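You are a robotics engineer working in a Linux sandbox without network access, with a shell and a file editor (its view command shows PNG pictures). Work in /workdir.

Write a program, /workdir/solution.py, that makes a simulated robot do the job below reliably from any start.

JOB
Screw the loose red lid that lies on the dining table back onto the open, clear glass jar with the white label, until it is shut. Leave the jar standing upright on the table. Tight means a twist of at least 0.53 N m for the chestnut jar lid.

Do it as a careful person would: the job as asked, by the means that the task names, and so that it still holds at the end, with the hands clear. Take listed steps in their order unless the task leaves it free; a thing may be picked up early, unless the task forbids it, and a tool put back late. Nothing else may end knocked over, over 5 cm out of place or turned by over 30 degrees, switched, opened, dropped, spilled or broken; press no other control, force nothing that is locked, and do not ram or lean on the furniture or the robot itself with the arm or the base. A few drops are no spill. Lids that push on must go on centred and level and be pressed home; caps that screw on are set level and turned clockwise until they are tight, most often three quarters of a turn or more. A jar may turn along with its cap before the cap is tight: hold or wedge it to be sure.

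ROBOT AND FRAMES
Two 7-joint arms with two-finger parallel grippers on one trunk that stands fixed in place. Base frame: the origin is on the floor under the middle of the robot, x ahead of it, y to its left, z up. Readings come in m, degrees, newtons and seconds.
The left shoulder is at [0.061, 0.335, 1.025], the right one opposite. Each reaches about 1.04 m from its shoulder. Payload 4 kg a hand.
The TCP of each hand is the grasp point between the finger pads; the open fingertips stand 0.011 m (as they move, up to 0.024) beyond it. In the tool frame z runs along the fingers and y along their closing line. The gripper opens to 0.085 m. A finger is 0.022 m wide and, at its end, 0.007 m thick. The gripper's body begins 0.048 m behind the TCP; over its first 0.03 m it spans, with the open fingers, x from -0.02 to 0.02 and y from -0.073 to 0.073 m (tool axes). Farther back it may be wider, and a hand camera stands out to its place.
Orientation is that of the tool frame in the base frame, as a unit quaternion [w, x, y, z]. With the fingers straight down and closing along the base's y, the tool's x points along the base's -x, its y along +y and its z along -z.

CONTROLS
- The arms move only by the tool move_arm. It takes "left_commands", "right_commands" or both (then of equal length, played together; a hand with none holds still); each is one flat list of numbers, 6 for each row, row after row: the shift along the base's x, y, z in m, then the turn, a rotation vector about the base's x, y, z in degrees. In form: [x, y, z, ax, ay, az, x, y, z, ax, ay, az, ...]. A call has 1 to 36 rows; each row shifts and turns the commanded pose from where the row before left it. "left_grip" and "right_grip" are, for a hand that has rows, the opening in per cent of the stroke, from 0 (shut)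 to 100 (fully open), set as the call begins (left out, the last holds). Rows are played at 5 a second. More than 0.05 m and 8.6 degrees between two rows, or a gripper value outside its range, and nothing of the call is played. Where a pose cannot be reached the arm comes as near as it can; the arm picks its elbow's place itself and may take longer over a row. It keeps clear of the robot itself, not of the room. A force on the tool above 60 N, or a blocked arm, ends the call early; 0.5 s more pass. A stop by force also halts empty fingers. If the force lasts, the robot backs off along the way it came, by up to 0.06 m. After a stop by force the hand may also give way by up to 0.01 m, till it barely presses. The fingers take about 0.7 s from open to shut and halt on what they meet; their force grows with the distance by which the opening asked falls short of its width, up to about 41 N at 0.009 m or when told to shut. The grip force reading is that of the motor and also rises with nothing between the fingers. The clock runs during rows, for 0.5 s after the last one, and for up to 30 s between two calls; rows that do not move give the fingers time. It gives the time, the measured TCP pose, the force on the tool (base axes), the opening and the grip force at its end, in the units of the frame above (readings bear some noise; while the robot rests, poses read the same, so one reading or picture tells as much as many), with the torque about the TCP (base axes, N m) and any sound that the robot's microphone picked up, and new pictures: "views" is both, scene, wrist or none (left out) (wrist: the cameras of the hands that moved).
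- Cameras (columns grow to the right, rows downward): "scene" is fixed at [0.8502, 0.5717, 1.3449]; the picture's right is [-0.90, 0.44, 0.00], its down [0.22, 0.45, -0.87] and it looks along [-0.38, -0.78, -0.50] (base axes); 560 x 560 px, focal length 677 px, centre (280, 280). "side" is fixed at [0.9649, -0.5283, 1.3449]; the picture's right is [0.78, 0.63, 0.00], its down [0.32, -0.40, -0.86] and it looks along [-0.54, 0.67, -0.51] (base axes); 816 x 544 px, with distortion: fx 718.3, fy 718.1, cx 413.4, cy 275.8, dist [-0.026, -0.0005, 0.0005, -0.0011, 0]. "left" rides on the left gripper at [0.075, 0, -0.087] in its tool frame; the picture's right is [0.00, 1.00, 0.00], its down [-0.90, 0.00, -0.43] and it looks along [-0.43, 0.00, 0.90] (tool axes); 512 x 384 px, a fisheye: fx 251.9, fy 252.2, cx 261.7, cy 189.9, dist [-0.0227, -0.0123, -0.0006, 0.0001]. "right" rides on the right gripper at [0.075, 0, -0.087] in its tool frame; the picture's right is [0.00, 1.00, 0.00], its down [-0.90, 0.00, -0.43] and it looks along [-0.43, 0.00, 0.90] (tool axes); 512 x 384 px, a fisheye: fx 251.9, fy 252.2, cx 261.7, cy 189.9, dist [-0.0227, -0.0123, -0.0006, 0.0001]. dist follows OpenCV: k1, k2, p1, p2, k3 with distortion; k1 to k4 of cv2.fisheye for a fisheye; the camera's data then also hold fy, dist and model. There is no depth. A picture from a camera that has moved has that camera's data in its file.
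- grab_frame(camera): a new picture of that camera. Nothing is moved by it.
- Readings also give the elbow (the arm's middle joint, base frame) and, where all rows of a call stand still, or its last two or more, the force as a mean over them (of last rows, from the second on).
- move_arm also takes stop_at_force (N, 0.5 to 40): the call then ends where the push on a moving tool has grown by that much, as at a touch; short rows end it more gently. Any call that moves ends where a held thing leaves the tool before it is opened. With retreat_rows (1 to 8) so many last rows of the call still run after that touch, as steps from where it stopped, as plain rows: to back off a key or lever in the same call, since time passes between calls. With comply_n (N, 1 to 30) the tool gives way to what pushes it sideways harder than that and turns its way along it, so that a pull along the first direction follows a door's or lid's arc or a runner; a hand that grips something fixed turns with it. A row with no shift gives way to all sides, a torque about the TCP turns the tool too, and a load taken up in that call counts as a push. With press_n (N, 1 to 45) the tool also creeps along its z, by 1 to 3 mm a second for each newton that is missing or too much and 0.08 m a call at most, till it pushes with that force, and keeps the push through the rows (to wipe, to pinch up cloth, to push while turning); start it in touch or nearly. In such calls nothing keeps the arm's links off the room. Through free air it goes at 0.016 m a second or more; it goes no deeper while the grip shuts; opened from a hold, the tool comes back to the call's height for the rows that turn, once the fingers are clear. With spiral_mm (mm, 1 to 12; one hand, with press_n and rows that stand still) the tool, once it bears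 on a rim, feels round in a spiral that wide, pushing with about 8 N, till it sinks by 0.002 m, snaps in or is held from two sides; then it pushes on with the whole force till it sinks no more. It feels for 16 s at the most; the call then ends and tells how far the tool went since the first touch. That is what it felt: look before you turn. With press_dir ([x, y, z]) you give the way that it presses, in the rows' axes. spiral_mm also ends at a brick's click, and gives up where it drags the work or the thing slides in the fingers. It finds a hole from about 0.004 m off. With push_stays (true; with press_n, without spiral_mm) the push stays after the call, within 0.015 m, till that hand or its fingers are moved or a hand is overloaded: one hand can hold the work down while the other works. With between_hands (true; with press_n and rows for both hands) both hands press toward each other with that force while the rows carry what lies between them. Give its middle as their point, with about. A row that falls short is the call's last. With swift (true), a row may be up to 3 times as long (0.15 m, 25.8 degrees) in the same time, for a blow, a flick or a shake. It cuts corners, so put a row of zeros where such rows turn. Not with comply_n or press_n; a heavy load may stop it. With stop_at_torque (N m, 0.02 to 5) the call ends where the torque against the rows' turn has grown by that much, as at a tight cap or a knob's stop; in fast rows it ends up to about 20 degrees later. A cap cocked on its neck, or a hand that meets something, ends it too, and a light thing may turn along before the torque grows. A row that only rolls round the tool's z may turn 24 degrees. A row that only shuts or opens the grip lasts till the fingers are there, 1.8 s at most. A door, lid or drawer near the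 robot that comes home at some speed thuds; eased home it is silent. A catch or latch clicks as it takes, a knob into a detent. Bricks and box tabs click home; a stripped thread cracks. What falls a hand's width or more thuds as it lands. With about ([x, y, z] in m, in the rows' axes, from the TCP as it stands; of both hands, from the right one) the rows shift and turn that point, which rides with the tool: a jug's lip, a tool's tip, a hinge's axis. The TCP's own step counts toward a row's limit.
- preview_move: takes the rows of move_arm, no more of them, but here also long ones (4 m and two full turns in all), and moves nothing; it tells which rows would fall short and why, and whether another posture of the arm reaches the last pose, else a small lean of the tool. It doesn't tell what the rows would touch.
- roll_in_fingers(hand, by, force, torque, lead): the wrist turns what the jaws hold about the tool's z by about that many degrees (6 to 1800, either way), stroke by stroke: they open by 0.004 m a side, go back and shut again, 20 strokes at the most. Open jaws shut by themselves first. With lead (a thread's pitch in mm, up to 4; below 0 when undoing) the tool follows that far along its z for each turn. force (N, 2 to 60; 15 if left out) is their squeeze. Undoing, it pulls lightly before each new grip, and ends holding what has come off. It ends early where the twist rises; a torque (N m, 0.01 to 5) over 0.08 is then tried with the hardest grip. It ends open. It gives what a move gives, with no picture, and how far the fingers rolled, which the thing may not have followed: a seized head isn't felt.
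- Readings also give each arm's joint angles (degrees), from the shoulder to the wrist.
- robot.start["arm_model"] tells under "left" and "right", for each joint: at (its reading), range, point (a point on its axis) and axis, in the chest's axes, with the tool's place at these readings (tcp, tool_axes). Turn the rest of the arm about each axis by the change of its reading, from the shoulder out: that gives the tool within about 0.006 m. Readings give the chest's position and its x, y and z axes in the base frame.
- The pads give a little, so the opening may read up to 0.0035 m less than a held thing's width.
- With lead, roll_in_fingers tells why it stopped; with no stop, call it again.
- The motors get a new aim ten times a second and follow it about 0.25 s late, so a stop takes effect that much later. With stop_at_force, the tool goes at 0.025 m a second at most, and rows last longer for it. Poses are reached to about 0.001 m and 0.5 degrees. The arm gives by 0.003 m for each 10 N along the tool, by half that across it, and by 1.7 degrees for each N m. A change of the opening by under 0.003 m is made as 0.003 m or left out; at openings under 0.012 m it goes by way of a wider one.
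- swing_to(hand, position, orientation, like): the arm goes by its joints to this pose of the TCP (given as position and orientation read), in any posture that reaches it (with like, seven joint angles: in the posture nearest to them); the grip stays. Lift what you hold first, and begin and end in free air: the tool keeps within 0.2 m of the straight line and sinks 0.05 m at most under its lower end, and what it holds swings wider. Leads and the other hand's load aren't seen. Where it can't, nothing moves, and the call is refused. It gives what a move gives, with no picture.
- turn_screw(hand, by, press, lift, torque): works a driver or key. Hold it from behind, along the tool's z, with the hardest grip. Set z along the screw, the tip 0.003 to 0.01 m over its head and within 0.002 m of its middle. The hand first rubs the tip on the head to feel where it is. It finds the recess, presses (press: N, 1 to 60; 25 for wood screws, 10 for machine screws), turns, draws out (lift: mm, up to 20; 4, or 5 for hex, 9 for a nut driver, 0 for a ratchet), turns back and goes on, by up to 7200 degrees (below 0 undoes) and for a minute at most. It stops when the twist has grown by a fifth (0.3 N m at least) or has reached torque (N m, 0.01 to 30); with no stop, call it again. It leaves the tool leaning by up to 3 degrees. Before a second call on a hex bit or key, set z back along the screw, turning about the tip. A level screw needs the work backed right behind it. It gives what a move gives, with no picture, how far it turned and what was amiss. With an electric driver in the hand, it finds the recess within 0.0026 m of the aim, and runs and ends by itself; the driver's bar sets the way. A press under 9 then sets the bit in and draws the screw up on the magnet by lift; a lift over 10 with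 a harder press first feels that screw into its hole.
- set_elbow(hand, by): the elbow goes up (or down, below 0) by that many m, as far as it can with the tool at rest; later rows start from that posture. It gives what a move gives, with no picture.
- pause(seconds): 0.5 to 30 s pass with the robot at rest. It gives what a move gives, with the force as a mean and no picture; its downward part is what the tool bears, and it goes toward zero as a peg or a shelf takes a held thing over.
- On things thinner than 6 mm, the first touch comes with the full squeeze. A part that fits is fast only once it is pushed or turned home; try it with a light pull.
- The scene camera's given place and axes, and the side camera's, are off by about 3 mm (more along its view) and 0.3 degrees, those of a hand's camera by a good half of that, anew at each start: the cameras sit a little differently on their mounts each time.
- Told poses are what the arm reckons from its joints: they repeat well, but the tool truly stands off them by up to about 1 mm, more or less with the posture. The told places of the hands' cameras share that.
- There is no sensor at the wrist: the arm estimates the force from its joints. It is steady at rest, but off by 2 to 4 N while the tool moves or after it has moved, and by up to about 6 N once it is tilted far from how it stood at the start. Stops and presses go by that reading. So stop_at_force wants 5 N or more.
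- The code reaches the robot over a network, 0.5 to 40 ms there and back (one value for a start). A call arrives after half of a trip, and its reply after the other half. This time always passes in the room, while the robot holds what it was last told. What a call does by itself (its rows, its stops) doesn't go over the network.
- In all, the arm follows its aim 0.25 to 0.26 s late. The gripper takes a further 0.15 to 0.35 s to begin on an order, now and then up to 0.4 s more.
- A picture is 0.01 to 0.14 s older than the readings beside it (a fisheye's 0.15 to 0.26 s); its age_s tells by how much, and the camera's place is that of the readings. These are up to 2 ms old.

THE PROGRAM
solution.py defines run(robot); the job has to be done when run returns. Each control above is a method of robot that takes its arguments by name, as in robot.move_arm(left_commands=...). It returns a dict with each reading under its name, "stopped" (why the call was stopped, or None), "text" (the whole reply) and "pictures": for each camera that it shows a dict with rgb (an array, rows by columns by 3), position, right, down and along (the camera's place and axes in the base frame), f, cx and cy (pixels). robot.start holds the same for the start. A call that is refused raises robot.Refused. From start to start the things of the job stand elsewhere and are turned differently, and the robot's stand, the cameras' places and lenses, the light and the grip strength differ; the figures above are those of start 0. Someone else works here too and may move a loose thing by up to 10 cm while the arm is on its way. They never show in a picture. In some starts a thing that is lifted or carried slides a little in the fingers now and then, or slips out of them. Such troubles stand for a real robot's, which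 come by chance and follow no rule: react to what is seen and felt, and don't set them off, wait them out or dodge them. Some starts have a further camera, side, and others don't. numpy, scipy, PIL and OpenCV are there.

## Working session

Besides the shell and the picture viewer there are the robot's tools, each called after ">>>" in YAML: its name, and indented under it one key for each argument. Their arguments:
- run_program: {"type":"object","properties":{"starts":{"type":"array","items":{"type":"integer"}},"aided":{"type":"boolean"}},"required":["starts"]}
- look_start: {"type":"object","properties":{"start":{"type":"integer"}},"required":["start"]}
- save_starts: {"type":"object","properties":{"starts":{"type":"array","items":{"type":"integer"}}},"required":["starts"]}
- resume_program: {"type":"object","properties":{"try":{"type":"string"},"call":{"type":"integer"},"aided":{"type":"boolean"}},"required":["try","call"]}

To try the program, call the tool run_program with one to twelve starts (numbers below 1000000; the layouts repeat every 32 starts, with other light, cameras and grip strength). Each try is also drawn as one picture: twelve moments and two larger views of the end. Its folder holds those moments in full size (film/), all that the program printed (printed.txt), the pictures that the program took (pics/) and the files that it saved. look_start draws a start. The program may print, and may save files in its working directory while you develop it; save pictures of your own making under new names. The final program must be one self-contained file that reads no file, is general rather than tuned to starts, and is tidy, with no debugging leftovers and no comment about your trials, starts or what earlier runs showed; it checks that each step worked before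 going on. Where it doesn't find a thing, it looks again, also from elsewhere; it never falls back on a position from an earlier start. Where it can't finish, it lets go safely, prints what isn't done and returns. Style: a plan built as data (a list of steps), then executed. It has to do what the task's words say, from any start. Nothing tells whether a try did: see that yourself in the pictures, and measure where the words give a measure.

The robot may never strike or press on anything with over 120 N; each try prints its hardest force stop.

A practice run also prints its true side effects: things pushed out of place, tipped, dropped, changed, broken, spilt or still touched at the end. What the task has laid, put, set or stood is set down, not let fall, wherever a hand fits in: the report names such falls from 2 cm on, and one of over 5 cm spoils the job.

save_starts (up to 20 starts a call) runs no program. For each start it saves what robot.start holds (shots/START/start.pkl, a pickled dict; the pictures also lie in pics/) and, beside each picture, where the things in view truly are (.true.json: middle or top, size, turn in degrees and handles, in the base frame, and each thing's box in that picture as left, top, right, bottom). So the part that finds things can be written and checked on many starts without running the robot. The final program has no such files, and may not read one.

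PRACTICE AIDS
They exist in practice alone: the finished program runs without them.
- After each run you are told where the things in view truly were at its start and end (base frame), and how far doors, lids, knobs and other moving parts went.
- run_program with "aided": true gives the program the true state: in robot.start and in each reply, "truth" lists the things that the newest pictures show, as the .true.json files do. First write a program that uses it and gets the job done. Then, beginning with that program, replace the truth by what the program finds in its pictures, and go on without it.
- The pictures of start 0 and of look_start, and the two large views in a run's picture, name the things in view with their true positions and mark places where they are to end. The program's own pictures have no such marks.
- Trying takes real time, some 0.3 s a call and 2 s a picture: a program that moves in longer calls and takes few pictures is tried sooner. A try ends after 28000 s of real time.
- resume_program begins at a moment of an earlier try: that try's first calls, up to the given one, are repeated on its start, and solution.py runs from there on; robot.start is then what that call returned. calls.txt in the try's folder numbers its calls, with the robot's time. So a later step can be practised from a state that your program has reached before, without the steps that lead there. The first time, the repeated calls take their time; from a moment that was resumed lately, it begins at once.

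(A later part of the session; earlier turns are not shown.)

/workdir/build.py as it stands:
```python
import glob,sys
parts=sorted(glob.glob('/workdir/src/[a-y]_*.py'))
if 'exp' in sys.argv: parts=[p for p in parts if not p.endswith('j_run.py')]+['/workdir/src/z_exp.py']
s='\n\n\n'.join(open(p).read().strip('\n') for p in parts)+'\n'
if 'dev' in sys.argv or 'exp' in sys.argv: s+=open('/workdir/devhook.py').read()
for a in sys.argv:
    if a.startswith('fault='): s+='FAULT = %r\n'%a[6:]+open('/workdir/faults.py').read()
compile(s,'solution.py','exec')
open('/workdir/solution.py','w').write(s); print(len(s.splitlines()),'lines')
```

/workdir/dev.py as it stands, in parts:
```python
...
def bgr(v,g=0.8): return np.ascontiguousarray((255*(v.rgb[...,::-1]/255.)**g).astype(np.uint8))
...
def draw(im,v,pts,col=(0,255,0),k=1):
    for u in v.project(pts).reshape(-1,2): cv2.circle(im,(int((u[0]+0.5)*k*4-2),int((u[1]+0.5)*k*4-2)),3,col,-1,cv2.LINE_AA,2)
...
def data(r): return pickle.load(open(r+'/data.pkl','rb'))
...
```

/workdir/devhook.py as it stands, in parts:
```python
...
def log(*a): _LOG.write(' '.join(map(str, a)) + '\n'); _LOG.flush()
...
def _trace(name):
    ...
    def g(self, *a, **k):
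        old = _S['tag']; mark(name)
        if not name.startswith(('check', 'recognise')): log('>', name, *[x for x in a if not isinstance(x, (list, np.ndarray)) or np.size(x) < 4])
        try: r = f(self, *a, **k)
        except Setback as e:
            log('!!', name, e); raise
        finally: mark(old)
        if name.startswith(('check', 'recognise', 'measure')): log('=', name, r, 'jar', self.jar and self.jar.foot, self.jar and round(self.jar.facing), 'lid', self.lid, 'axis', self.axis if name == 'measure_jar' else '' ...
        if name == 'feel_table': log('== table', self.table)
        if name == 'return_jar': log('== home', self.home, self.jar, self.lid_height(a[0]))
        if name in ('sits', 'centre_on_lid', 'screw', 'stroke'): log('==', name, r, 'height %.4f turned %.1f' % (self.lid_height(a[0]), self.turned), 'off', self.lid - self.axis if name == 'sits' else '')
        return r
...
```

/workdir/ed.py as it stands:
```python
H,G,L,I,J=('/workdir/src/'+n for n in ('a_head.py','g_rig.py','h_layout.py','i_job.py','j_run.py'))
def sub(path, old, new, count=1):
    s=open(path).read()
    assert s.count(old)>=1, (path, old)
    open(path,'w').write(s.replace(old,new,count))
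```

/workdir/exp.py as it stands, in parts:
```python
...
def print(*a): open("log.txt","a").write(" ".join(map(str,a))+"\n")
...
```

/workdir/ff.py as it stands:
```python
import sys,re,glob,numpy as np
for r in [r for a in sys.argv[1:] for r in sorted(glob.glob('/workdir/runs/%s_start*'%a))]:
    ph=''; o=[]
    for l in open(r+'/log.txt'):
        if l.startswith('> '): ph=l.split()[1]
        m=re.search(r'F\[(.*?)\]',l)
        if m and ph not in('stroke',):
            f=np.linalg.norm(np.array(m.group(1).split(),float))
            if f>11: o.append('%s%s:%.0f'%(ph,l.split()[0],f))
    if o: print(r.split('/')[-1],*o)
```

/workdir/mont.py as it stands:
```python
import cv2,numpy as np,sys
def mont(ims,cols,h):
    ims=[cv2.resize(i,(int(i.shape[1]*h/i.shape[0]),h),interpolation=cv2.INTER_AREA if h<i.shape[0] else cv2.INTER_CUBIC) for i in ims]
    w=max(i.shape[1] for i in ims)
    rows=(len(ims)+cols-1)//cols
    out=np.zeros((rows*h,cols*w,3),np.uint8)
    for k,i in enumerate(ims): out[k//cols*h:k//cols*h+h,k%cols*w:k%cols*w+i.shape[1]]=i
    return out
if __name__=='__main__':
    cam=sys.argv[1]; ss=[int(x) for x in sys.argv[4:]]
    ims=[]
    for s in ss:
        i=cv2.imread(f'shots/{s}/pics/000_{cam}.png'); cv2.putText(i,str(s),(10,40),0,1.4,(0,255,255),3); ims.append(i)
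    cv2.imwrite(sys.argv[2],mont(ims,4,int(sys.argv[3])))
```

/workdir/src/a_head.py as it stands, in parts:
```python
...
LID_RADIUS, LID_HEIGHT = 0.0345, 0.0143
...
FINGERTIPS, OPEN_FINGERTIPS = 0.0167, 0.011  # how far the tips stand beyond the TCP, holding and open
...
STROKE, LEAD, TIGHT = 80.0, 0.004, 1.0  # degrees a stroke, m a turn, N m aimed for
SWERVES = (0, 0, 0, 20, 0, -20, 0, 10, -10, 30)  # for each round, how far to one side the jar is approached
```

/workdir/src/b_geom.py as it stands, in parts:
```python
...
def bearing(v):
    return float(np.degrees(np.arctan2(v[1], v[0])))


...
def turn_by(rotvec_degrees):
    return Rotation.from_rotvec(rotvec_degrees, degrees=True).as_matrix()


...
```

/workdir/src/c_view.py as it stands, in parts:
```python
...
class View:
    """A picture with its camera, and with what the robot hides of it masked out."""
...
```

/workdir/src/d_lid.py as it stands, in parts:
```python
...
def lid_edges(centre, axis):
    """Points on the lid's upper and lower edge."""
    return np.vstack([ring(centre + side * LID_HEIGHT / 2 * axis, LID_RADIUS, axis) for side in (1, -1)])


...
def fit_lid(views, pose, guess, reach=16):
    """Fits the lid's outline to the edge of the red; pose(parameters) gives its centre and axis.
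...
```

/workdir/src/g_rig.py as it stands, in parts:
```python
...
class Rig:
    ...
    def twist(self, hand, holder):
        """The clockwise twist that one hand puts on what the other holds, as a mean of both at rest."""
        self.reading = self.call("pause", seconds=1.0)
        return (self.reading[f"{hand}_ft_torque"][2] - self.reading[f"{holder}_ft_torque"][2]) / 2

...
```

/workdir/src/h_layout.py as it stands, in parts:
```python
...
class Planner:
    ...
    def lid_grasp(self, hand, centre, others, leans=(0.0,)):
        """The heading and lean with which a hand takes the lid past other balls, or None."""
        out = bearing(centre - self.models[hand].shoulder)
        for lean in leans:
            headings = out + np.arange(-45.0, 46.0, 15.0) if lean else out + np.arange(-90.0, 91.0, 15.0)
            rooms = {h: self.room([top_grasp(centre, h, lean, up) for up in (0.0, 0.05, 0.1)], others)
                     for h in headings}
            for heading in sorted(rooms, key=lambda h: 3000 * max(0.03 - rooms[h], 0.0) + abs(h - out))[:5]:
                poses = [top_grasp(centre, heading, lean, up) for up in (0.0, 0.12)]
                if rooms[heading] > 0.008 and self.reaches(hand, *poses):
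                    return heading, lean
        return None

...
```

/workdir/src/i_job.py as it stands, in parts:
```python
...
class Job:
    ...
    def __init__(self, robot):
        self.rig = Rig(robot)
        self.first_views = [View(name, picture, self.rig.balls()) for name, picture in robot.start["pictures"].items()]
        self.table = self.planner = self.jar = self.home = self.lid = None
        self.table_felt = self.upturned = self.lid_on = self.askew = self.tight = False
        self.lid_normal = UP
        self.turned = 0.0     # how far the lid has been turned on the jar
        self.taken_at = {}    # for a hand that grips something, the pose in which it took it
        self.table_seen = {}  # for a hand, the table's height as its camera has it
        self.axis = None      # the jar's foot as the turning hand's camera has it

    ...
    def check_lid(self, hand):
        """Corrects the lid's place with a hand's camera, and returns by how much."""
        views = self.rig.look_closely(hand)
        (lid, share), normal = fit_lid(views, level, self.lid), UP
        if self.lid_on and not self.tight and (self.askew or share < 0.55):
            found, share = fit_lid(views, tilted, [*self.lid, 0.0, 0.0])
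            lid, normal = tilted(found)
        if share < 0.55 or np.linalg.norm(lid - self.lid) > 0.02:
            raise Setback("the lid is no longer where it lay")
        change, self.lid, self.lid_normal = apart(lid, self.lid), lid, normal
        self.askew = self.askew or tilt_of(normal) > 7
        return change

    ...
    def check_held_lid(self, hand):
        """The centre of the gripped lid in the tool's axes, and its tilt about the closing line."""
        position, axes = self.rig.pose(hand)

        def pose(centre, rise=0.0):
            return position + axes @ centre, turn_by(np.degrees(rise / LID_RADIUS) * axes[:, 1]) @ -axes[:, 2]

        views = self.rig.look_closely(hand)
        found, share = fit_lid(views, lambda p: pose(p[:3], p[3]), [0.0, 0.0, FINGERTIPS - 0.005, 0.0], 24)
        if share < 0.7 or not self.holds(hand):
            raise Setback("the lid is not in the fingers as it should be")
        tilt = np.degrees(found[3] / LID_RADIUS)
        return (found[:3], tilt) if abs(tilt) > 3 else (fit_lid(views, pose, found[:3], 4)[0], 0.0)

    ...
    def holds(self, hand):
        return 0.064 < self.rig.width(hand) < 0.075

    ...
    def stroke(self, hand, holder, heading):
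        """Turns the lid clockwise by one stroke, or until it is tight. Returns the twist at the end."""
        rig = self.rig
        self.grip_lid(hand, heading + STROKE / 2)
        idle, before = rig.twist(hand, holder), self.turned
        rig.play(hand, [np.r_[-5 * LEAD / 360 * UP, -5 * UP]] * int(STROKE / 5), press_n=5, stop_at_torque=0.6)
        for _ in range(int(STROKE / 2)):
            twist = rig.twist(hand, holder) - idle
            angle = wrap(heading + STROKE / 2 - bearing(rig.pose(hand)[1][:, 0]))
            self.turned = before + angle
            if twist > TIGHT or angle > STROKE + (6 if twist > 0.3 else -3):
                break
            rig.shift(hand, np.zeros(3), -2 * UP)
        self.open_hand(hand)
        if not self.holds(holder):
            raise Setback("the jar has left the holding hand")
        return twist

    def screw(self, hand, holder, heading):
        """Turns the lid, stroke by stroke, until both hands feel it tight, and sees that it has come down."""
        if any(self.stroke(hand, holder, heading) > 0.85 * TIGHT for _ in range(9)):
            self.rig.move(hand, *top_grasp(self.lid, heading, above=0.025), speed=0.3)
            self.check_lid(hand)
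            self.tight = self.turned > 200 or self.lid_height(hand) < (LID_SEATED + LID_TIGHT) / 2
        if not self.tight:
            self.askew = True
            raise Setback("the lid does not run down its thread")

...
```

>>> run_program:
  starts: [16,21,19,11,0,30,7,25]
  aided: true

```text
start 16: the program ran to its end; ended at 437 s after 297 calls; force stops 0; side effects: none; picture: runs/039_start16/film.png
truly, at the start (base frame, m): chestnut jar middle [0.827, 0.036, 0.8], turned -115.0 degrees; chestnut jar lid middle [0.742, 0.106, 0.757], turned -45.0 degrees
truly, at the end (base frame, m): chestnut jar middle [0.827, 0.035, 0.8], turned -113.0 degrees; chestnut jar lid middle [0.827, 0.035, 0.846], turned 33.0 degrees
truly, parts that move: cartridge lock lever slides from 0 (shut) to 24 (open) mm: 0 at the start, 0 to 0 on the way, 0 at the end; table stove knob turns from 0 (shut) to 140 (open) degrees: 0 at the start, 0 to 0 on the way, 0 at the end; cartridge cover turns from 0 (shut) to 110 (open) degrees: -0 at the start, -0 to -0 on the way, -0 at the end
Setback - set the lid on the jar: the lid is not in the fingers as it should be
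Setback - set the lid on the jar: the lid lies top down
Done: the lid is tight and the jar stands in its place.

start 21: the program ran to its end; ended at 518 s after 340 calls; force stops 0; side effects: none; picture: runs/039_start21/film.png
truly, at the start (base frame, m): chestnut jar middle [0.89, -0.159, 0.8], turned -150.0 degrees; chestnut jar lid middle [0.742, 0.106, 0.757], turned -45.0 degrees
truly, at the end (base frame, m): chestnut jar middle [0.887, -0.16, 0.8], turned -149.0 degrees; chestnut jar lid middle [0.887, -0.16, 0.846], turned -29.0 degrees
truly, parts that move: cartridge lock lever slides from 0 (shut) to 24 (open) mm: 0 at the start, 0 to 0 on the way, 0 at the end; table stove knob turns from 0 (shut) to 140 (open) degrees: 0 at the start, 0 to 0 on the way, 0 at the end; cartridge cover turns from 0 (shut) to 110 (open) degrees: -0 at the start, -0 to -0 on the way, -0 at the end
Setback - set the lid on the jar: the lid is not in the fingers as it should be
Setback - set the lid on the jar: the lid lies top down
Setback - hand the lid over: the lid is not in the fingers as it should be
Done: the lid is tight and the jar stands in its place.

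start 19: the program ran to its end; ended at 493 s after 340 calls; force stops 0; side effects: none; picture: runs/039_start19/film.png
truly, at the start (base frame, m): chestnut jar middle [0.933, -0.094, 0.8], turned 143.0 degrees
truly, at the end (base frame, m): chestnut jar middle [0.97, -0.167, 0.8], turned 137.0 degrees
truly, parts that move: cartridge lock lever slides from 0 (shut) to 24 (open) mm: 0 at the start, 0 to 0 on the way, 0 at the end; table stove knob turns from 0 (shut) to 140 (open) degrees: 0 at the start, 0 to 0 on the way, 0 at the end; cartridge cover turns from 0 (shut) to 110 (open) degrees: -0 at the start, -0 to -0 on the way, -0 at the end
Setback - take the jar: the jar is no longer where it stood
Setback - set the lid on the jar: the lid is not in the fingers as it should be
Setback - set the lid on the jar: the lid lies top down
Done: the lid is tight and the jar stands in its place.

start 11: the program ran to its end; ended at 481 s after 321 calls; force stops 0; side effects: none; picture: runs/039_start11/film.png
truly, at the start (base frame, m): chestnut jar middle [0.492, -0.528, 0.8], turned 141.0 degrees; chestnut jar lid middle [0.5, -0.4, 0.757], turned -90.0 degrees; side dish middle [0.69, -0.58, 0.762], turned -90.0 degrees; table stove knob middle [0.735, -0.44, 0.798], turned to 0.0 degrees (shut 0.0, open 140.0); cartridge lock lever middle [0.731, -0.373, 0.808], slid to 0.0 (shut 0.0, open 0.024)
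truly, at the end (base frame, m): chestnut jar middle [0.49, -0.53, 0.8], turned 138.0 degrees; chestnut jar lid middle [0.49, -0.53, 0.846], turned -51.0 degrees; side dish middle [0.69, -0.58, 0.762], turned -90.0 degrees; table stove knob middle [0.735, -0.44, 0.798], turned to 0.0 degrees (shut 0.0, open 140.0); cartridge lock lever middle [0.731, -0.373, 0.808], slid to 0.0 (shut 0.0, open 0.024); brass bowl middle [0.72, -0.73, 0.778], turned -90.0 degrees
truly, parts that move: table stove knob turns from 0 (shut) to 140 (open) degrees: 0 at the start, 0 to 0 on the way, 0 at the end; cartridge lock lever slides from 0 (shut) to 24 (open) mm: 0 at the start, 0 to 0 on the way, 0 at the end; cartridge cover turns from 0 (shut) to 110 (open) degrees: -0 at the start, -0 to -0 on the way, -0 at the end
Setback - set the lid on the jar: the lid is not in the fingers as it should be
Setback - set the lid on the jar: the lid lies top down
Setback - set the lid on the jar: the right hand was stopped: stopped in row 32 (right hand): the held thing left the tool; the commanded pose is now the measured one
Done: the lid is tight and the jar stands in its place.

start 0: the program ran to its end; ended at 627 s after 447 calls; force stops 0; side effects: none; picture: runs/039_start0/film.png
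truly, at the start (base frame, m): chestnut jar middle [0.765, -0.018, 0.8], turned -121.0 degrees; chestnut jar lid middle [0.707, 0.071, 0.757], turned -45.0 degrees
truly, at the end (base frame, m): chestnut jar middle [0.762, -0.021, 0.8], turned -122.0 degrees; chestnut jar lid middle [0.762, -0.021, 0.846], turned -27.0 degrees
truly, parts that move: cartridge lock lever slides from 0 (shut) to 24 (open) mm: 0 at the start, 0 to 0 on the way, 0 at the end; table stove knob turns from 0 (shut) to 140 (open) degrees: 0 at the start, 0 to 0 on the way, 0 at the end; cartridge cover turns from 0 (shut) to 110 (open) degrees: -0 at the start, -0 to -0 on the way, -0 at the end
Setback - set the lid on the jar: the lid is not in the fingers as it should be
Setback - set the lid on the jar: the lid lies top down
Setback - set the lid on the jar: the lid is not in the fingers as it should be
Setback - set the lid on the jar: the lid is not in the fingers as it should be
Setback - set the lid on the jar: the lid is not in the fingers as it should be
Done: the lid is tight and the jar stands in its place.

start 30: the program ran to its end; ended at 514 s after 346 calls; force stops 0; side effects: none; picture: runs/039_start30/film.png
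truly, at the start (base frame, m): chestnut jar middle [0.616, -0.35, 0.8], turned -64.0 degrees; chestnut jar lid middle [0.55, 0.05, 0.757], turned -90.0 degrees; cartridge lock lever middle [0.781, 0.077, 0.808], slid to 0.0 (shut 0.0, open 0.024); table stove knob middle [0.786, 0.01, 0.798], turned to 0.0 degrees (shut 0.0, open 140.0); side dish middle [0.74, -0.13, 0.762], turned -90.0 degrees; soup bowl middle [0.76, -0.44, 0.781], turned -90.0 degrees; noodle pot middle [0.93, 0.177, 0.902], turned -90.0 degrees
truly, at the end (base frame, m): chestnut jar middle [0.616, -0.347, 0.8], turned -63.0 degrees; chestnut jar lid middle [0.616, -0.347, 0.846], turned -110.0 degrees; brass bowl middle [0.77, -0.28, 0.778], turned -90.0 degrees; soup bowl middle [0.797, -0.472, 0.781], turned -118.0 degrees; lid middle [0.89, -0.27, 0.893], turned -90.0 degrees; steel chopstick middle [0.79, -0.595, 0.752], turned -90.0 degrees; side dish middle [0.74, -0.13, 0.762], turned -90.0 degrees
truly, parts that move: cartridge lock lever slides from 0 (shut) to 24 (open) mm: 0 at the start, 0 to 0 on the way, 0 at the end; table stove knob turns from 0 (shut) to 140 (open) degrees: 0 at the start, 0 to 0 on the way, 0 at the end; cartridge cover turns from 0 (shut) to 110 (open) degrees: -0 at the start, -0 to -0 on the way, -0 at the end
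Setback - set the lid on the jar: the lid is not in the fingers as it should be
Setback - set the lid on the jar: the lid lies top down
Done: the lid is tight and the jar stands in its place.

start 7: the program ran to its end; ended at 438 s after 285 calls; force stops 0; side effects: none; picture: runs/039_start7/film.png
truly, at the start (base frame, m): chestnut jar middle [0.684, -0.053, 0.8], turned 157.0 degrees
truly, at the end (base frame, m): chestnut jar middle [0.684, -0.051, 0.8], turned 160.0 degrees; chestnut jar lid middle [0.684, -0.051, 0.846], turned -127.0 degrees
truly, parts that move: cartridge lock lever slides from 0 (shut) to 24 (open) mm: 0 at the start, 0 to 0 on the way, 0 at the end; table stove knob turns from 0 (shut) to 140 (open) degrees: 0 at the start, 0 to 0 on the way, 0 at the end; cartridge cover turns from 0 (shut) to 110 (open) degrees: -0 at the start, -0 to -0 on the way, -0 at the end
Setback - set the lid on the jar: the lid is not in the fingers as it should be
Setback - set the lid on the jar: the lid lies top down
Done: the lid is tight and the jar stands in its place.

start 25: the program ran to its end; ended at 534 s after 379 calls; force stops 0; side effects: none; picture: runs/039_start25/film.png
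truly, at the start (base frame, m): chestnut jar middle [0.883, -0.254, 0.8], turned -45.0 degrees; chestnut jar lid middle [0.742, 0.036, 0.757], turned -45.0 degrees
truly, at the end (base frame, m): chestnut jar middle [0.959, -0.207, 0.8], turned -43.0 degrees
truly, parts that move: cartridge lock lever slides from 0 (shut) to 24 (open) mm: 0 at the start, 0 to 0 on the way, 0 at the end; table stove knob turns from 0 (shut) to 140 (open) degrees: 0 at the start, 0 to 0 on the way, 0 at the end; cartridge cover turns from 0 (shut) to 110 (open) degrees: -0 at the start, -0 to -0 on the way, -0 at the end
Setback - take the jar: the jar is no longer where it stood
Setback - set the lid on the jar: the lid is not in the fingers as it should be
Setback - set the lid on the jar: the lid lies top down
Done: the lid is tight and the jar stands in its place.
```

```bash
cd /workdir && python3 sm.py 039; python3 ff.py 039; grep -E '^(> (take_|put_|move_|hand_|lay_|return|seat|survey)|!! check|= recog)' runs/039_start30/log.txt | cut -c1-150; echo; grep -B9 '^!! check_held' runs/039_start0/log.txt | grep -v '^>' | sed -e 's/F\[.*\] w/w/' -e 's/jar \[[^|]*|//' | cut -c1-190 | tail -28
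```

```text
0 tab0.7506 mv !!check_held_lid mv !!seat_lid STOP#176 !!check_held_lid mv !!check_held_lid mv !!check_held_lid mv sits T 0.0994 off[-0. 0. 0.0975] c0.0996 -0.01 0.13 0.11 1.27 h0.0964 t274.7 mv home d4mm 0°
11 tab0.7499 !!check_held_lid WAY WAY !!seat_lid WAY WAY STOP#192 !!line_up WAY sits T 0.0999 off[0.0001 0.0001 0. c0.0997 0.04 0.04 -0.18 1.48 h0.0963 t273.5 home d1mm -2°
16 tab0.7498 mv !!check_held_lid WAY sits T 0.0994 off[ 0.0002 -0.0006  c0.0998 -0.02 0.04 0.03 1.01 h0.0969 t267.0 mv home d1mm 1°
19 tab0.7497 !!check_jar mv !!check_held_lid WAY sits T 0.1001 off[-0.0004 0.0001 0 c0.0998 0.12 0.16 0.09 1.04 h0.0971 t276.4 mv mv home d1mm -3°
21 tab0.7493 mv !!check_held_lid WAY sits T 0.0997 off[ 0.0002 -0.0005  c0.0995 -0.15 0.07 0.12 1.41 h0.0974 t273.8 mv home d3mm 0°
25 tab0.7498 !!check_jar mv !!check_held_lid mv !!seat_lid sits T 0.0988 off[0.0001 0.0002 0. c0.0992 -0.09 -0.04 0.10 1.05 h0.0961 t266.4 mv home d1mm 0°
30 tab0.7500 !!check_held_lid WAY mv !!seat_lid WAY sits T 0.0994 off[-0.0001 0.0007 0 c0.0995 0.08 0.04 0.08 1.08 h0.0962 t304.1 mv WAY home d4mm 0°
7 tab0.7498 mv !!check_held_lid WAY sits T 0.0993 off[ 0. -0.0002 0.09 c0.0991 0.02 0.05 0.00 1.20 h0.0960 t278.4 mv home d1mm 3°
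039_start30 approach_lid#134:17 set_down#135:16
> survey
= recognise True jar [ 0.6156 -0.3484  0.7524] 115 lid [0.5493 0.0507 0.7595] axis 
= recognise True jar [ 0.6145 -0.3481  0.7524] 115 lid [0.5498 0.051  0.7595] axis 
> put_lid_aside right [ 0.655  -0.2     0.7595]
> take_lid right (0.0, 10.0, 20.0, 30.0, 40.0)
> take_jar left -51.01674071799363
> take_lid right
> seat_lid right -51.01674071799363
!! check_held_lid the lid is not in the fingers as it should be
> survey
= recognise True jar [ 0.6167 -0.3477  0.75  ] 115 lid [ 0.6722 -0.4029  0.7595] axis 
> take_jar right -26.318503405283913
> move_jar right [ 0.565 -0.23   0.75 ] -18.21777724037502
> survey
= recognise True jar [ 0.5643 -0.2284  0.75  ] 122 lid [ 0.6721 -0.403   0.7591] axis 
> take_jar left -48.26821283355022
> take_lid right
> seat_lid right -48.26821283355022
> survey
= recognise True jar [ 0.5675 -0.2272  0.75  ] 123 lid [ 0.6861 -0.4213  0.7588] axis 
> put_lid_aside right [ 0.61   -0.335   0.7571]
> take_lid right (0.0, 10.0, 20.0, 30.0, 40.0)
> take_lid right
> hand_lid_over right left [ 0.655  -0.005   0.7571] (np.float64(-29.82055096528702), 0.0)
> lay_lid_down left [ 0.655  -0.005   0.7571] (np.float64(-29.82055096528702), 0.0)
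> survey
= recognise True jar [ 0.5676 -0.2271  0.75  ] 124 lid [ 0.6551 -0.0016  0.7592] axis 
> take_jar left -48.01814925774714
> take_lid right
> seat_lid right -48.01814925774714
> return_jar left
> take_jar left -59.29944202930836
> move_jar left [ 0.6168 -0.3483  0.75  ] -50.91090441413747

  #216 t316.2 move_   d[ -2.5   1.6 -93.6   0.2  -0.3   0.1] n6 l p[0.7169 0.2086 0.7949] hd-10.8 pt89.9 rl-0.2 w0.0851    jar lid [0.718, 0.208, 0.757] y-178 t0
  #217 t316.2 grab_ {'camera': 'left'}     jar lid [0.718, 0.208, 0.757] y-178 t0
= check_lid 0.0017677974322470801 jar [0.6887 0.0575 0.7506] 52 lid [0.7189 0.2081 0.7558] axis 
  #218 t316.2 grab_ {'camera': 'left'}     jar lid [0.718, 0.208, 0.757] y-178 t0
  #219 t317.8 move_   d[  2.   -0.5 -25.1  -0.2   0.1  -0.3] n5 l p[0.7191 0.2078 0.7696] hd-11.2 pt90.1 rl0.2 w0.0851    jar lid [0.718, 0.208, 0.757] y-178 t0
  #220 t319.5 move_ {'left_grip': 0}  d[0. 0. 0. 0. 0. 0.] n1 l p[0.7192 0.2078 0.77  ] hd-11.2 pt90.1 rl0.2 w0.0703    jar lid [0.718, 0.208, 0.757] y-178 t0
  #221 t319.5 grab_ {'camera': 'left'}     jar lid [0.718, 0.208, 0.757] y-178 t0
!! check_held_lid the lid is not in the fingers as it should be
--
= check_lid 0.0031099288147765397 jar [0.6869 0.0545 0.7506] 52 lid [0.7168 0.2082 0.7527] axis 
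  #264 t377.7 move_   d[ -3.1   1.  -93.3   0.2  -0.   -0.2] n6 l p[0.7167 0.2068 0.7948] hd-11.3 pt90.1 rl-0.3 w0.0851    jar lid [0.718, 0.208, 0.757] y-178 t0
  #265 t377.7 grab_ {'camera': 'left'}     jar lid [0.718, 0.208, 0.757] y-178 t0
= check_lid 0.0019560652394432308 jar [0.6869 0.0545 0.7506] 52 lid [0.7187 0.2088 0.7557] axis 
  #266 t377.7 grab_ {'camera': 'left'}     jar lid [0.718, 0.208, 0.757] y-178 t0
  #267 t379.3 move_   d[  2.    2.  -25.   -0.4  -0.1   0.2] n5 l p[0.7192 0.209  0.7701] hd-11.3 pt90.1 rl-0.3 w0.0851    jar lid [0.718, 0.208, 0.757] y-178 t0
  #268 t381.2 move_ {'left_grip': 0}  d[0. 0. 0. 0. 0. 0.] n1 l p[0.7189 0.2088 0.7704] hd-10.9 pt90.2 rl0.1 w0.0703    jar lid [0.718, 0.209, 0.757] y-178 t0
  #269 t381.2 grab_ {'camera': 'left'}     jar lid [0.718, 0.209, 0.757] y-178 t0
!! check_held_lid the lid is not in the fingers as it should be
--
= check_lid 0.002884890111506865 jar [0.6858 0.0532 0.7506] 51 lid [0.7166 0.2093 0.753 ] axis 
  #312 t439.4 move_   d[ -2.2   1.5 -93.1  -0.1   0.   -0.3] n6 l p[0.7164 0.2094 0.7945] hd-11.3 pt89.7 rl-0.0 w0.0851    jar lid [0.718, 0.209, 0.757] y-178 t0
  #313 t439.4 grab_ {'camera': 'left'}     jar lid [0.718, 0.209, 0.757] y-178 t0
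= check_lid 0.0016612480312469854 jar [0.6858 0.0532 0.7506] 51 lid [0.7182 0.2092 0.7561] axis 
  #314 t439.4 grab_ {'camera': 'left'}     jar lid [0.718, 0.209, 0.757] y-178 t0
  #315 t441.0 move_   d[  1.8  -0.2 -24.7   0.    0.3   0.3] n5 l p[0.7182 0.2086 0.7706] hd-11.1 pt90.2 rl-0.1 w0.0851    jar lid [0.718, 0.209, 0.757] y-178 t0
  #316 t442.8 move_ {'left_grip': 0}  d[0. 0. 0. 0. 0. 0.] n1 l p[0.7184 0.2087 0.7706] hd-11.1 pt90.2 rl0.0 w0.0703    jar lid [0.718, 0.209, 0.757] y-178 t0
  #317 t442.8 grab_ {'camera': 'left'}     jar lid [0.718, 0.209, 0.757] y-178 t0
!! check_held_lid the lid is not in the fingers as it should be
```

```bash
cd /workdir && cat > t29.py <<'E'
exec(open('dev.py').read())
D=[d for d in data('runs/039_start0') if d['tag']=='check_held_lid']
ims=[]
for d in D:
    v=View(d['cam'],d['pic'],d['balls']); position,axes=d['poses'][d['cam']]
    def pose(centre,rise=0.0): return position+axes@centre, turn_by(np.degrees(rise/LID_RADIUS)*axes[:,1])@-axes[:,2]
    f,s=fit_lid([v],lambda p:pose(p[:3],p[3]),[0,0,FINGERTIPS-0.005,0],24)
    f2,s2=fit_lid([v],pose,[0,0,FINGERTIPS-0.005],12)
    print(d['n'],f,'%.2f'%s,f2,'%.2f'%s2)
    if d['n'] in(221,317) or d is D[0]:
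        im=bgr(v); im[v.open<0.5]//=2; draw(im,v,lid_edges(*pose(f[:3],f[3]))); ims.append(im[60:330,110:410])
cv2.imwrite('view/held.png',cv2.resize(np.hstack(ims),None,fx=1.4,fy=1.4))
E
python3 t29.py
```

```text
68 [ 0.0004 -0.0008  0.0144  0.0002] 0.96 [ 0.0002 -0.0008  0.0147] 0.93
70 [ 0.0007 -0.0006  0.0082  0.0007] 1.00 [ 0.0004 -0.0006  0.0089] 0.96
75 [0.     0.     0.0117 0.    ] 0.00 [0.     0.     0.0117] 0.00
221 [-0.0009 -0.0008  0.0141 -0.0001] 0.59 [-0.0008 -0.0008  0.0139] 0.61
269 [-0.0011 -0.0008  0.0149 -0.0001] 0.68 [-0.001  -0.0008  0.0148] 0.66
317 [-0.0006 -0.0008  0.015  -0.0001] 0.67 [-0.0005 -0.0008  0.0149] 0.65
365 [ 0.0002 -0.0006  0.0142  0.0001] 0.73 [ 0.0002 -0.0006  0.0142] 0.73
367 [ 0.     -0.001   0.0136  0.0012] 0.77 [-0.0003 -0.0009  0.0144] 0.79
369 [ 0.0007 -0.0008  0.0143  0.0003] 0.98 [ 0.0006 -0.0008  0.0146] 0.98
373 [ 0.0005 -0.0007  0.0131  0.0001] 1.00 [ 0.0004 -0.0007  0.0132] 1.00
```

View /workdir/view/held.png

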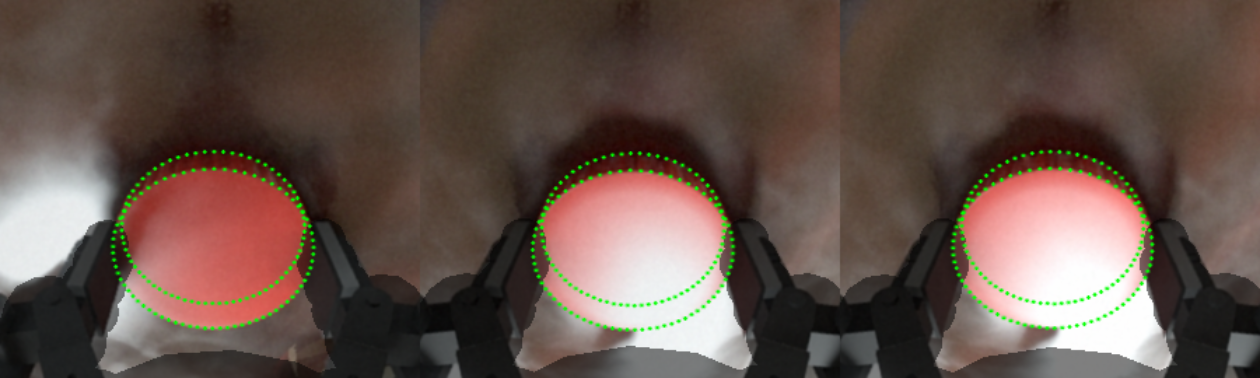

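```bash
cd /workdir && cat > t30.py <<'E'
exec(open('dev.py').read())
import sys
from multiprocessing import Pool
def one(r):
    out=[]
    try: D=data(r)
    except Exception: return out
    for d in D:
        if d['tag'] not in('check_held_lid','check_lid') or 'chestnut jar lid' not in d['truth']: continue
        v=View(d['cam'],d['pic'],d['balls']); position,axes=d['poses'][d['cam']]; t=d['truth']['chestnut jar lid']; c=np.array(t['centre'])
        if d['tag']=='check_held_lid':
            if not .064<d['widths'][d['cam']]<.075: continue
            def pose(centre,rise=0.0): return position+axes@centre, turn_by(np.degrees(rise/LID_RADIUS)*axes[:,1])@-axes[:,2]
            f,s=fit_lid([v],lambda p:pose(p[:3],p[3]),[0,0,FINGERTIPS-0.005,0],24); e=pose(f[:3])[0]-c
        else:
            f,s=fit_lid([v],level,c+[0.003,-0.002,0.002]); e=f-c
        out.append((r[-14:],d['n'],d['tag'],s,e))
    return out
with Pool(2) as P: R=sum(P.map(one,[r for a in ('035','036','037','038','039') for r in sorted(glob.glob('runs/%s_start*'%a))]),[])
pickle.dump(R,open(sys.argv[1],'wb'))
for tag in('check_held_lid','check_lid'):
    Q=sorted([q for q in R if q[2]==tag],key=lambda q:q[3]); print(tag,len(Q),np.percentile([q[3] for q in Q],[1,5,25,50]))
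    for q in Q[:9]: print('  ',q[0],q[1],'%.2f'%q[3],(q[4]*1e3).round(1))
E
time OMP_NUM_THREADS=1 python3 t30.py /tmp/r0.pkl
```

```text
check_held_lid 233 [0.6957 0.9036 0.9787 0.9825]
   uns/039_start0 221 0.59 [ 0.4  0.7 -1.1]
   uns/039_start0 317 0.67 [-0.1  0.6 -1.4]
   uns/039_start0 269 0.68 [-0.1  0.8 -1.5]
   uns/039_start0 365 0.73 [ 0.8  0.6 -1.1]
   uns/039_start0 367 0.77 [ 0.5  0.4 -1. ]
   /037_start3226 98 0.79 [-1.6  1.9 -6.5]
   /036_start3212 83 0.81 [-0.3 -1.7 -4.8]
   uns/039_start7 194 0.81 [2.9 1.6 0.3]
   /037_start3229 60 0.87 [ 0.2  1.  -0.9]
check_lid 726 [0.7466 0.8243 0.9324 0.9865]
   ns/039_start30 130 0.65 [-0.2 -1.6 -2.2]
   uns/039_start0 361 0.67 [ 1.3  0.2 -0.5]
   uns/039_start0 217 0.69 [ 0.9  0.1 -1.2]
   uns/039_start0 265 0.69 [ 0.7  0.8 -1.3]
   uns/039_start0 20 0.73 [ 0.8  0.3 -0.7]
   ns/039_start30 128 0.73 [-0.2 -1.  -0. ]
   uns/039_start0 313 0.73 [ 0.2  0.2 -0.9]
   /035_start3201 13 0.74 [ 2.6 -0.5  1.7]
   /036_start3212 13 0.76 [-0.6 -0.8 -5.5]
real	0m9.768s
user	0m13.237s
sys	0m3.772s
```

```bash
cd /workdir && grep -B7 '^!! hand_lid_over' runs/039_start21/log.txt | sed -e 's/F\[.*\] w/w/' -e 's/jar \[[^|]*|//' | cut -c1-190; python3 - <<'E'
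from ed import *
sub(I,"if share < 0.7 or not self.holds(hand):","if share < 0.5 or not self.holds(hand):")
sub(I,"if share < 0.55 or np.linalg.norm(lid - self.lid) > 0.02:","if share < 0.5 or np.linalg.norm(lid - self.lid) > 0.02:")
sub(L,"        out = bearing(centre - self.models[hand].shoulder)\n","        out = bearing(centre - self.models[hand].shoulder) + self.swerve\n")
sub(H,"# for each round, how far to one side the jar is approached","# for each round, how far to one side things are approached")
E
```

```text
  #161 t229.7 move_   d[  0.   0. 200.   0.   0.   0.] n9 l p[0.7397 0.196  0.968 ] hd33.7 pt89.4 rl0.1 w0.0687    jar lid [0.737, 0.194, 0.957] y-44 t178
  #162 t234.6 move_   d[-49.7 -96.   41.3 -49.5 -92.7 -93.6] n20 l p[0.6905 0.1004 1.01  ] hd-89.7 pt0.3 rl-0.0 w0.0687    jar lid [0.691, 0.089, 1.006] y178 t81
  #163 t241.9 swing   r p[ 0.6745 -0.0767  1.0091] hd99.0 pt-19.1 rl-57.3 w0.0853 q[  -9.   59.   -7.   81.   91.  -82. -130.]    jar lid [0.691, 0.089, 1.006] y178 t81
  #164 t243.0 move_   d[ 0.4  0.1  0.2 -0.1  0.3  0.1] n3 r p[ 0.6754 -0.077   1.0094] hd-58.2 pt138.1 rl-57.3 w0.0853    jar lid [0.69, 0.089, 1.006] y178 t81
  #165 t244.7 move_   d[  -0.5 -100.3   -0.8   -0.4    0.1   -0.2] n6 l p[ 0.6903 -0.0002  1.0095] hd-90.0 pt-0.1 rl-0.1 w0.0687    jar lid [0.69, -0.012, 1.005] y177 t79
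  #166 t244.7 grab_ {'camera': 'left'}     jar lid [0.69, -0.012, 1.005] y177 t79
  #167 t244.7 grab_ {'camera': 'right'}     jar lid [0.69, -0.012, 1.005] y177 t79
!! hand_lid_over the lid is not in the fingers as it should be
```

```bash
cd /workdir && python3 build.py && awk 'length>120{print FNR": "length}' solution.py; grep -n "open(\|pickle\|truth\|import " solution.py; grep -n "print(" solution.py; cp solution.py solution_cand040.py
```

```text
1386 lines
6:from contextlib import suppress
7:from dataclasses import dataclass
8:from itertools import islice
10:import cv2
11:import numpy as np
12:from scipy import ndimage
13:from scipy.spatial.distance import cdist
14:from scipy.spatial.transform import Rotation
1381:                print("Done: the lid is tight and the jar stands in its place.")
1384:            print(f"Setback - {setback}")
1386:    print("Not done:", "the jar is shut, but not back as it stood." if job.tight else "the lid is not screwed tight.")
```

>>> run_program:
  starts: [5000,5003,5006,5009,5012,5015,5018,5021,5022,5024,5027,5029]

```text
start 5000: the program ran to its end; ended at 214 s after 139 calls; force stops 0; side effects: none; picture: runs/040_start5000/film.png
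truly, at the start (base frame, m): chestnut jar middle [0.899, -0.135, 0.8], turned -170.0 degrees; chestnut jar lid middle [0.672, 0.036, 0.757], turned -45.0 degrees; cartridge lock lever middle [0.816, 0.218, 0.808], slid to 0.0 (shut 0.0, open 0.024); noodle pot middle [0.851, 0.394, 0.902], turned -45.0 degrees; table stove knob middle [0.867, 0.174, 0.798], turned to 0.0 degrees (shut 0.0, open 140.0)
truly, at the end (base frame, m): chestnut jar middle [0.897, -0.134, 0.8], turned -167.0 degrees; chestnut jar lid middle [0.897, -0.134, 0.846], turned 36.0 degrees; cartridge lock lever middle [0.816, 0.218, 0.808], slid to 0.0 (shut 0.0, open 0.024)
truly, parts that move: cartridge lock lever slides from 0 (shut) to 24 (open) mm: 0 at the start, 0 to 0 on the way, 0 at the end; table stove knob turns from 0 (shut) to 140 (open) degrees: 0 at the start, 0 to 0 on the way, 0 at the end; cartridge cover turns from 0 (shut) to 110 (open) degrees: -0 at the start, -0 to -0 on the way, -0 at the end
Done: the lid is tight and the jar stands in its place.

start 5003: the program ran to its end; ended at 185 s after 123 calls; force stops 0; side effects: none; picture: runs/040_start5003/film.png
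truly, at the start (base frame, m): chestnut jar middle [0.492, -0.528, 0.8], turned 141.0 degrees; chestnut jar lid middle [0.5, -0.4, 0.757], turned -90.0 degrees
truly, at the end (base frame, m): chestnut jar middle [0.494, -0.527, 0.8], turned 138.0 degrees; chestnut jar lid middle [0.494, -0.527, 0.846], turned -76.0 degrees; side dish middle [0.69, -0.58, 0.762], turned -90.0 degrees; table stove knob middle [0.735, -0.44, 0.798], turned to 0.0 degrees (shut 0.0, open 140.0); cartridge lock lever middle [0.731, -0.373, 0.808], slid to 0.0 (shut 0.0, open 0.024); brass bowl middle [0.72, -0.73, 0.778], turned -90.0 degrees
truly, parts that move: cartridge lock lever slides from 0 (shut) to 24 (open) mm: 0 at the start, 0 to 0 on the way, 0 at the end; table stove knob turns from 0 (shut) to 140 (open) degrees: 0 at the start, 0 to 0 on the way, 0 at the end; cartridge cover turns from 0 (shut) to 110 (open) degrees: -0 at the start, -0 to -0 on the way, -0 at the end
Done: the lid is tight and the jar stands in its place.

start 5006: the program ran to its end; ended at 245 s after 170 calls; force stops 0; side effects: none; picture: runs/040_start5006/film.png
truly, at the start (base frame, m): chestnut jar middle [0.738, -0.05, 0.8], turned 158.0 degrees; chestnut jar lid middle [0.672, 0.106, 0.757], turned -45.0 degrees; cartridge lock lever middle [0.816, 0.289, 0.808], slid to 0.0 (shut 0.0, open 0.024)
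truly, at the end (base frame, m): chestnut jar middle [0.78, -0.12, 0.8], turned 160.0 degrees; chestnut jar lid middle [0.78, -0.12, 0.846], turned -30.0 degrees; cartridge lock lever middle [0.816, 0.289, 0.808], slid to 0.0 (shut 0.0, open 0.024)
truly, parts that move: cartridge lock lever slides from 0 (shut) to 24 (open) mm: 0 at the start, 0 to 0 on the way, 0 at the end; table stove knob turns from 0 (shut) to 140 (open) degrees: 0 at the start, 0 to 0 on the way, 0 at the end; cartridge cover turns from 0 (shut) to 110 (open) degrees: -0 at the start, -0 to -0 on the way, -0 at the end
Setback - take the jar: the jar is no longer where it stood
Done: the lid is tight and the jar stands in its place.

start 5009: the program ran to its end; ended at 228 s after 154 calls; force stops 0; side effects: none; picture: runs/040_start5009/film.png
truly, at the start (base frame, m): chestnut jar middle [0.832, -0.112, 0.8], turned 92.0 degrees
truly, at the end (base frame, m): chestnut jar middle [0.832, -0.113, 0.8], turned 91.0 degrees; chestnut jar lid middle [0.832, -0.113, 0.846], turned 87.0 degrees
truly, parts that move: cartridge lock lever slides from 0 (shut) to 24 (open) mm: 0 at the start, 0 to 0 on the way, 0 at the end; table stove knob turns from 0 (shut) to 140 (open) degrees: 0 at the start, 0 to 0 on the way, 0 at the end; cartridge cover turns from 0 (shut) to 110 (open) degrees: -0 at the start, -0 to -0 on the way, -0 at the end
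Done: the lid is tight and the jar stands in its place.

start 5012: the program ran to its end; ended at 203 s after 132 calls; force stops 0; side effects: none; picture: runs/040_start5012/film.png
truly, at the start (base frame, m): chestnut jar middle [0.897, -0.07, 0.8], turned 148.0 degrees; chestnut jar lid middle [0.636, 0.212, 0.757], turned -45.0 degrees
truly, at the end (base frame, m): chestnut jar middle [0.889, -0.072, 0.8], turned 143.0 degrees; chestnut jar lid middle [0.889, -0.072, 0.846], turned 81.0 degrees; cartridge lock lever middle [0.781, 0.395, 0.808], slid to 0.0 (shut 0.0, open 0.024)
truly, parts that move: cartridge lock lever slides from 0 (shut) to 24 (open) mm: 0 at the start, 0 to 0 on the way, 0 at the end; table stove knob turns from 0 (shut) to 140 (open) degrees: 0 at the start, 0 to 0 on the way, 0 at the end; cartridge cover turns from 0 (shut) to 110 (open) degrees: -0 at the start, -0 to -0 on the way, -0 at the end
Done: the lid is tight and the jar stands in its place.

start 5015: the program ran to its end; ended at 225 s after 150 calls; force stops 0; side effects: none; picture: runs/040_start5015/film.png
truly, at the start (base frame, m): chestnut jar middle [0.885, -0.174, 0.8], turned 26.0 degrees; chestnut jar lid middle [0.778, 0.071, 0.757], turned -45.0 degrees
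truly, at the end (base frame, m): chestnut jar middle [0.884, -0.171, 0.8], turned 27.0 degrees; chestnut jar lid middle [0.884, -0.171, 0.846], turned 17.0 degrees
truly, parts that move: cartridge lock lever slides from 0 (shut) to 24 (open) mm: 0 at the start, 0 to 0 on the way, 0 at the end; table stove knob turns from 0 (shut) to 140 (open) degrees: 0 at the start, 0 to 0 on the way, 0 at the end; cartridge cover turns from 0 (shut) to 110 (open) degrees: -0 at the start, -0 to -0 on the way, -0 at the end
Done: the lid is tight and the jar stands in its place.

start 5018: the program ran to its end; ended at 279 s after 188 calls; force stops 0; side effects: none; picture: runs/040_start5018/film.png
truly, at the start (base frame, m): chestnut jar middle [0.854, -0.193, 0.8], turned 48.0 degrees; chestnut jar lid middle [0.672, 0.036, 0.757], turned -45.0 degrees
truly, at the end (base frame, m): chestnut jar middle [0.856, -0.192, 0.8], turned 47.0 degrees; chestnut jar lid middle [0.856, -0.192, 0.846], turned 27.0 degrees; cartridge lock lever middle [0.816, 0.218, 0.808], slid to 0.0 (shut 0.0, open 0.024)
truly, parts that move: cartridge lock lever slides from 0 (shut) to 24 (open) mm: 0 at the start, 0 to 0 on the way, 0 at the end; table stove knob turns from 0 (shut) to 140 (open) degrees: 0 at the start, 0 to 0 on the way, 0 at the end; cartridge cover turns from 0 (shut) to 110 (open) degrees: -0 at the start, -0 to -0 on the way, -0 at the end
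Done: the lid is tight and the jar stands in its place.

start 5021: the program ran to its end; ended at 216 s after 144 calls; force stops 0; side effects: none; picture: runs/040_start5021/film.png
truly, at the start (base frame, m): chestnut jar middle [0.824, 0.044, 0.8], turned -93.0 degrees
truly, at the end (base frame, m): chestnut jar middle [0.825, 0.045, 0.8], turned -95.0 degrees; chestnut jar lid middle [0.825, 0.045, 0.846], turned -4.0 degrees
truly, parts that move: cartridge lock lever slides from 0 (shut) to 24 (open) mm: 0 at the start, 0 to 0 on the way, 0 at the end; table stove knob turns from 0 (shut) to 140 (open) degrees: 0 at the start, 0 to 0 on the way, 0 at the end; cartridge cover turns from 0 (shut) to 110 (open) degrees: -0 at the start, -0 to -0 on the way, -0 at the end
Done: the lid is tight and the jar stands in its place.

start 5022: the program ran to its end; ended at 270 s after 196 calls; force stops 0; side effects: none; picture: runs/040_start5022/film.png
truly, at the start (base frame, m): chestnut jar middle [0.616, -0.35, 0.8], turned -64.0 degrees; chestnut jar lid middle [0.55, 0.05, 0.757], turned -90.0 degrees
truly, at the end (base frame, m): chestnut jar middle [0.619, -0.433, 0.8], turned -67.0 degrees; chestnut jar lid middle [0.619, -0.433, 0.846], turned -61.0 degrees; soup bowl middle [0.76, -0.44, 0.781], turned -90.0 degrees; brass bowl middle [0.77, -0.28, 0.778], turned -90.0 degrees; steel chopstick middle [0.79, -0.595, 0.752], turned -90.0 degrees; steel chopstick middle [0.79, -0.61, 0.752], turned -90.0 degrees; lid middle [0.89, -0.27, 0.893], turned -90.0 degrees
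truly, parts that move: table stove knob turns from 0 (shut) to 140 (open) degrees: 0 at the start, 0 to 0 on the way, 0 at the end; cartridge lock lever slides from 0 (shut) to 24 (open) mm: 0 at the start, 0 to 0 on the way, 0 at the end; cartridge cover turns from 0 (shut) to 110 (open) degrees: -0 at the start, -0 to -0 on the way, -0 at the end
Setback - hold the jar: the jar is no longer where it stood
Done: the lid is tight and the jar stands in its place.

start 5024: the program ran to its end; ended at 238 s after 164 calls; force stops 0; side effects: none; picture: runs/040_start5024/film.png
truly, at the start (base frame, m): chestnut jar middle [0.765, -0.018, 0.8], turned -121.0 degrees; chestnut jar lid middle [0.707, 0.071, 0.757], turned -45.0 degrees
truly, at the end (base frame, m): chestnut jar middle [0.767, -0.013, 0.8], turned -119.0 degrees; chestnut jar lid middle [0.767, -0.013, 0.846], turned 37.0 degrees
truly, parts that move: cartridge lock lever slides from 0 (shut) to 24 (open) mm: 0 at the start, 0 to 0 on the way, 0 at the end; table stove knob turns from 0 (shut) to 140 (open) degrees: 0 at the start, 0 to 0 on the way, 0 at the end; cartridge cover turns from 0 (shut) to 110 (open) degrees: -0 at the start, -0 to -0 on the way, -0 at the end
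Done: the lid is tight and the jar stands in its place.

start 5027: the program ran to its end; ended at 252 s after 174 calls; force stops 0; side effects: none; picture: runs/040_start5027/film.png
truly, at the start (base frame, m): chestnut jar middle [0.974, -0.065, 0.8], turned -178.0 degrees; chestnut jar lid middle [0.742, 0.106, 0.757], turned -45.0 degrees
truly, at the end (base frame, m): chestnut jar middle [0.906, 0.0, 0.8], turned -174.0 degrees
truly, parts that move: cartridge lock lever slides from 0 (shut) to 24 (open) mm: 0 at the start, 0 to 0 on the way, 0 at the end; table stove knob turns from 0 (shut) to 140 (open) degrees: 0 at the start, 0 to 0 on the way, 0 at the end; cartridge cover turns from 0 (shut) to 110 (open) degrees: -0 at the start, -0 to -0 on the way, -0 at the end
Setback - take the jar: the jar is no longer where it stood
Done: the lid is tight and the jar stands in its place.

start 5029: the program ran to its end; ended at 256 s after 176 calls; force stops 0; side effects: none; picture: runs/040_start5029/film.png
truly, at the start (base frame, m): chestnut jar middle [0.849, -0.191, 0.8], turned -15.0 degrees
truly, at the end (base frame, m): chestnut jar middle [0.887, -0.131, 0.8], turned -19.0 degrees; chestnut jar lid middle [0.887, -0.131, 0.846], turned 40.0 degrees
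truly, parts that move: cartridge lock lever slides from 0 (shut) to 24 (open) mm: 0 at the start, 0 to 0 on the way, 0 at the end; table stove knob turns from 0 (shut) to 140 (open) degrees: 0 at the start, 0 to 0 on the way, 0 at the end; cartridge cover turns from 0 (shut) to 110 (open) degrees: -0 at the start, -0 to -0 on the way, -0 at the end
Setback - take the jar: the jar is no longer where it stood
Done: the lid is tight and the jar stands in its place.
```

```bash
cd /workdir && python3 -c "
from PIL import Image
im=Image.open('runs/040_start5027/film.png'); print(im.size); im.crop((100,600,1240,1000)).resize((855,300)).save('view/e.png')"
python3 - <<'E'
from ed import *
sub(I,"""        self.turned = 0.0     # how far the lid has been turned on the jar
""","""        self.turned = 0.0     # how far the lid has been turned on the jar
        self.twist = 0.0      # the twist that it took at the end of the last stroke
""")
sub(I,'''        """Turns the lid clockwise by one stroke, or until it is tight. Returns the twist at the end."""''','''        """Turns the lid clockwise by one stroke or until it is tight, and tells whether it is."""''')
sub(I,"            twist = rig.twist(hand, holder) - idle\n","            self.twist = rig.twist(hand, holder) - idle\n")
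sub(I,"            if twist > TIGHT or angle > STROKE + (6 if twist > 0.3 else -3):","            if self.twist > TIGHT or angle > STROKE + (6 if self.twist > 0.3 else -3):")
sub(I,"        return twist\n","        return self.twist > 0.85 * TIGHT\n")
sub(I,"if any(self.stroke(hand, holder, heading) > 0.85 * TIGHT for _ in range(9)):","if any(self.stroke(hand, holder, heading) for _ in range(9)):")
sub(J,'''print("Done: the lid is tight and the jar stands in its place.")''','''print(f"Done: the lid took a twist of {job.twist:.2f} N m, and the jar stands in its place.")''')
s=open('devhook.py').read().replace("log('==', name, r, 'height","log('==', name, self.twist if name == 'stroke' else r, 'height"); open('devhook.py','w').write(s)
E
python3 build.py dev
```

```text
(1280, 1000)
1455 lines
```

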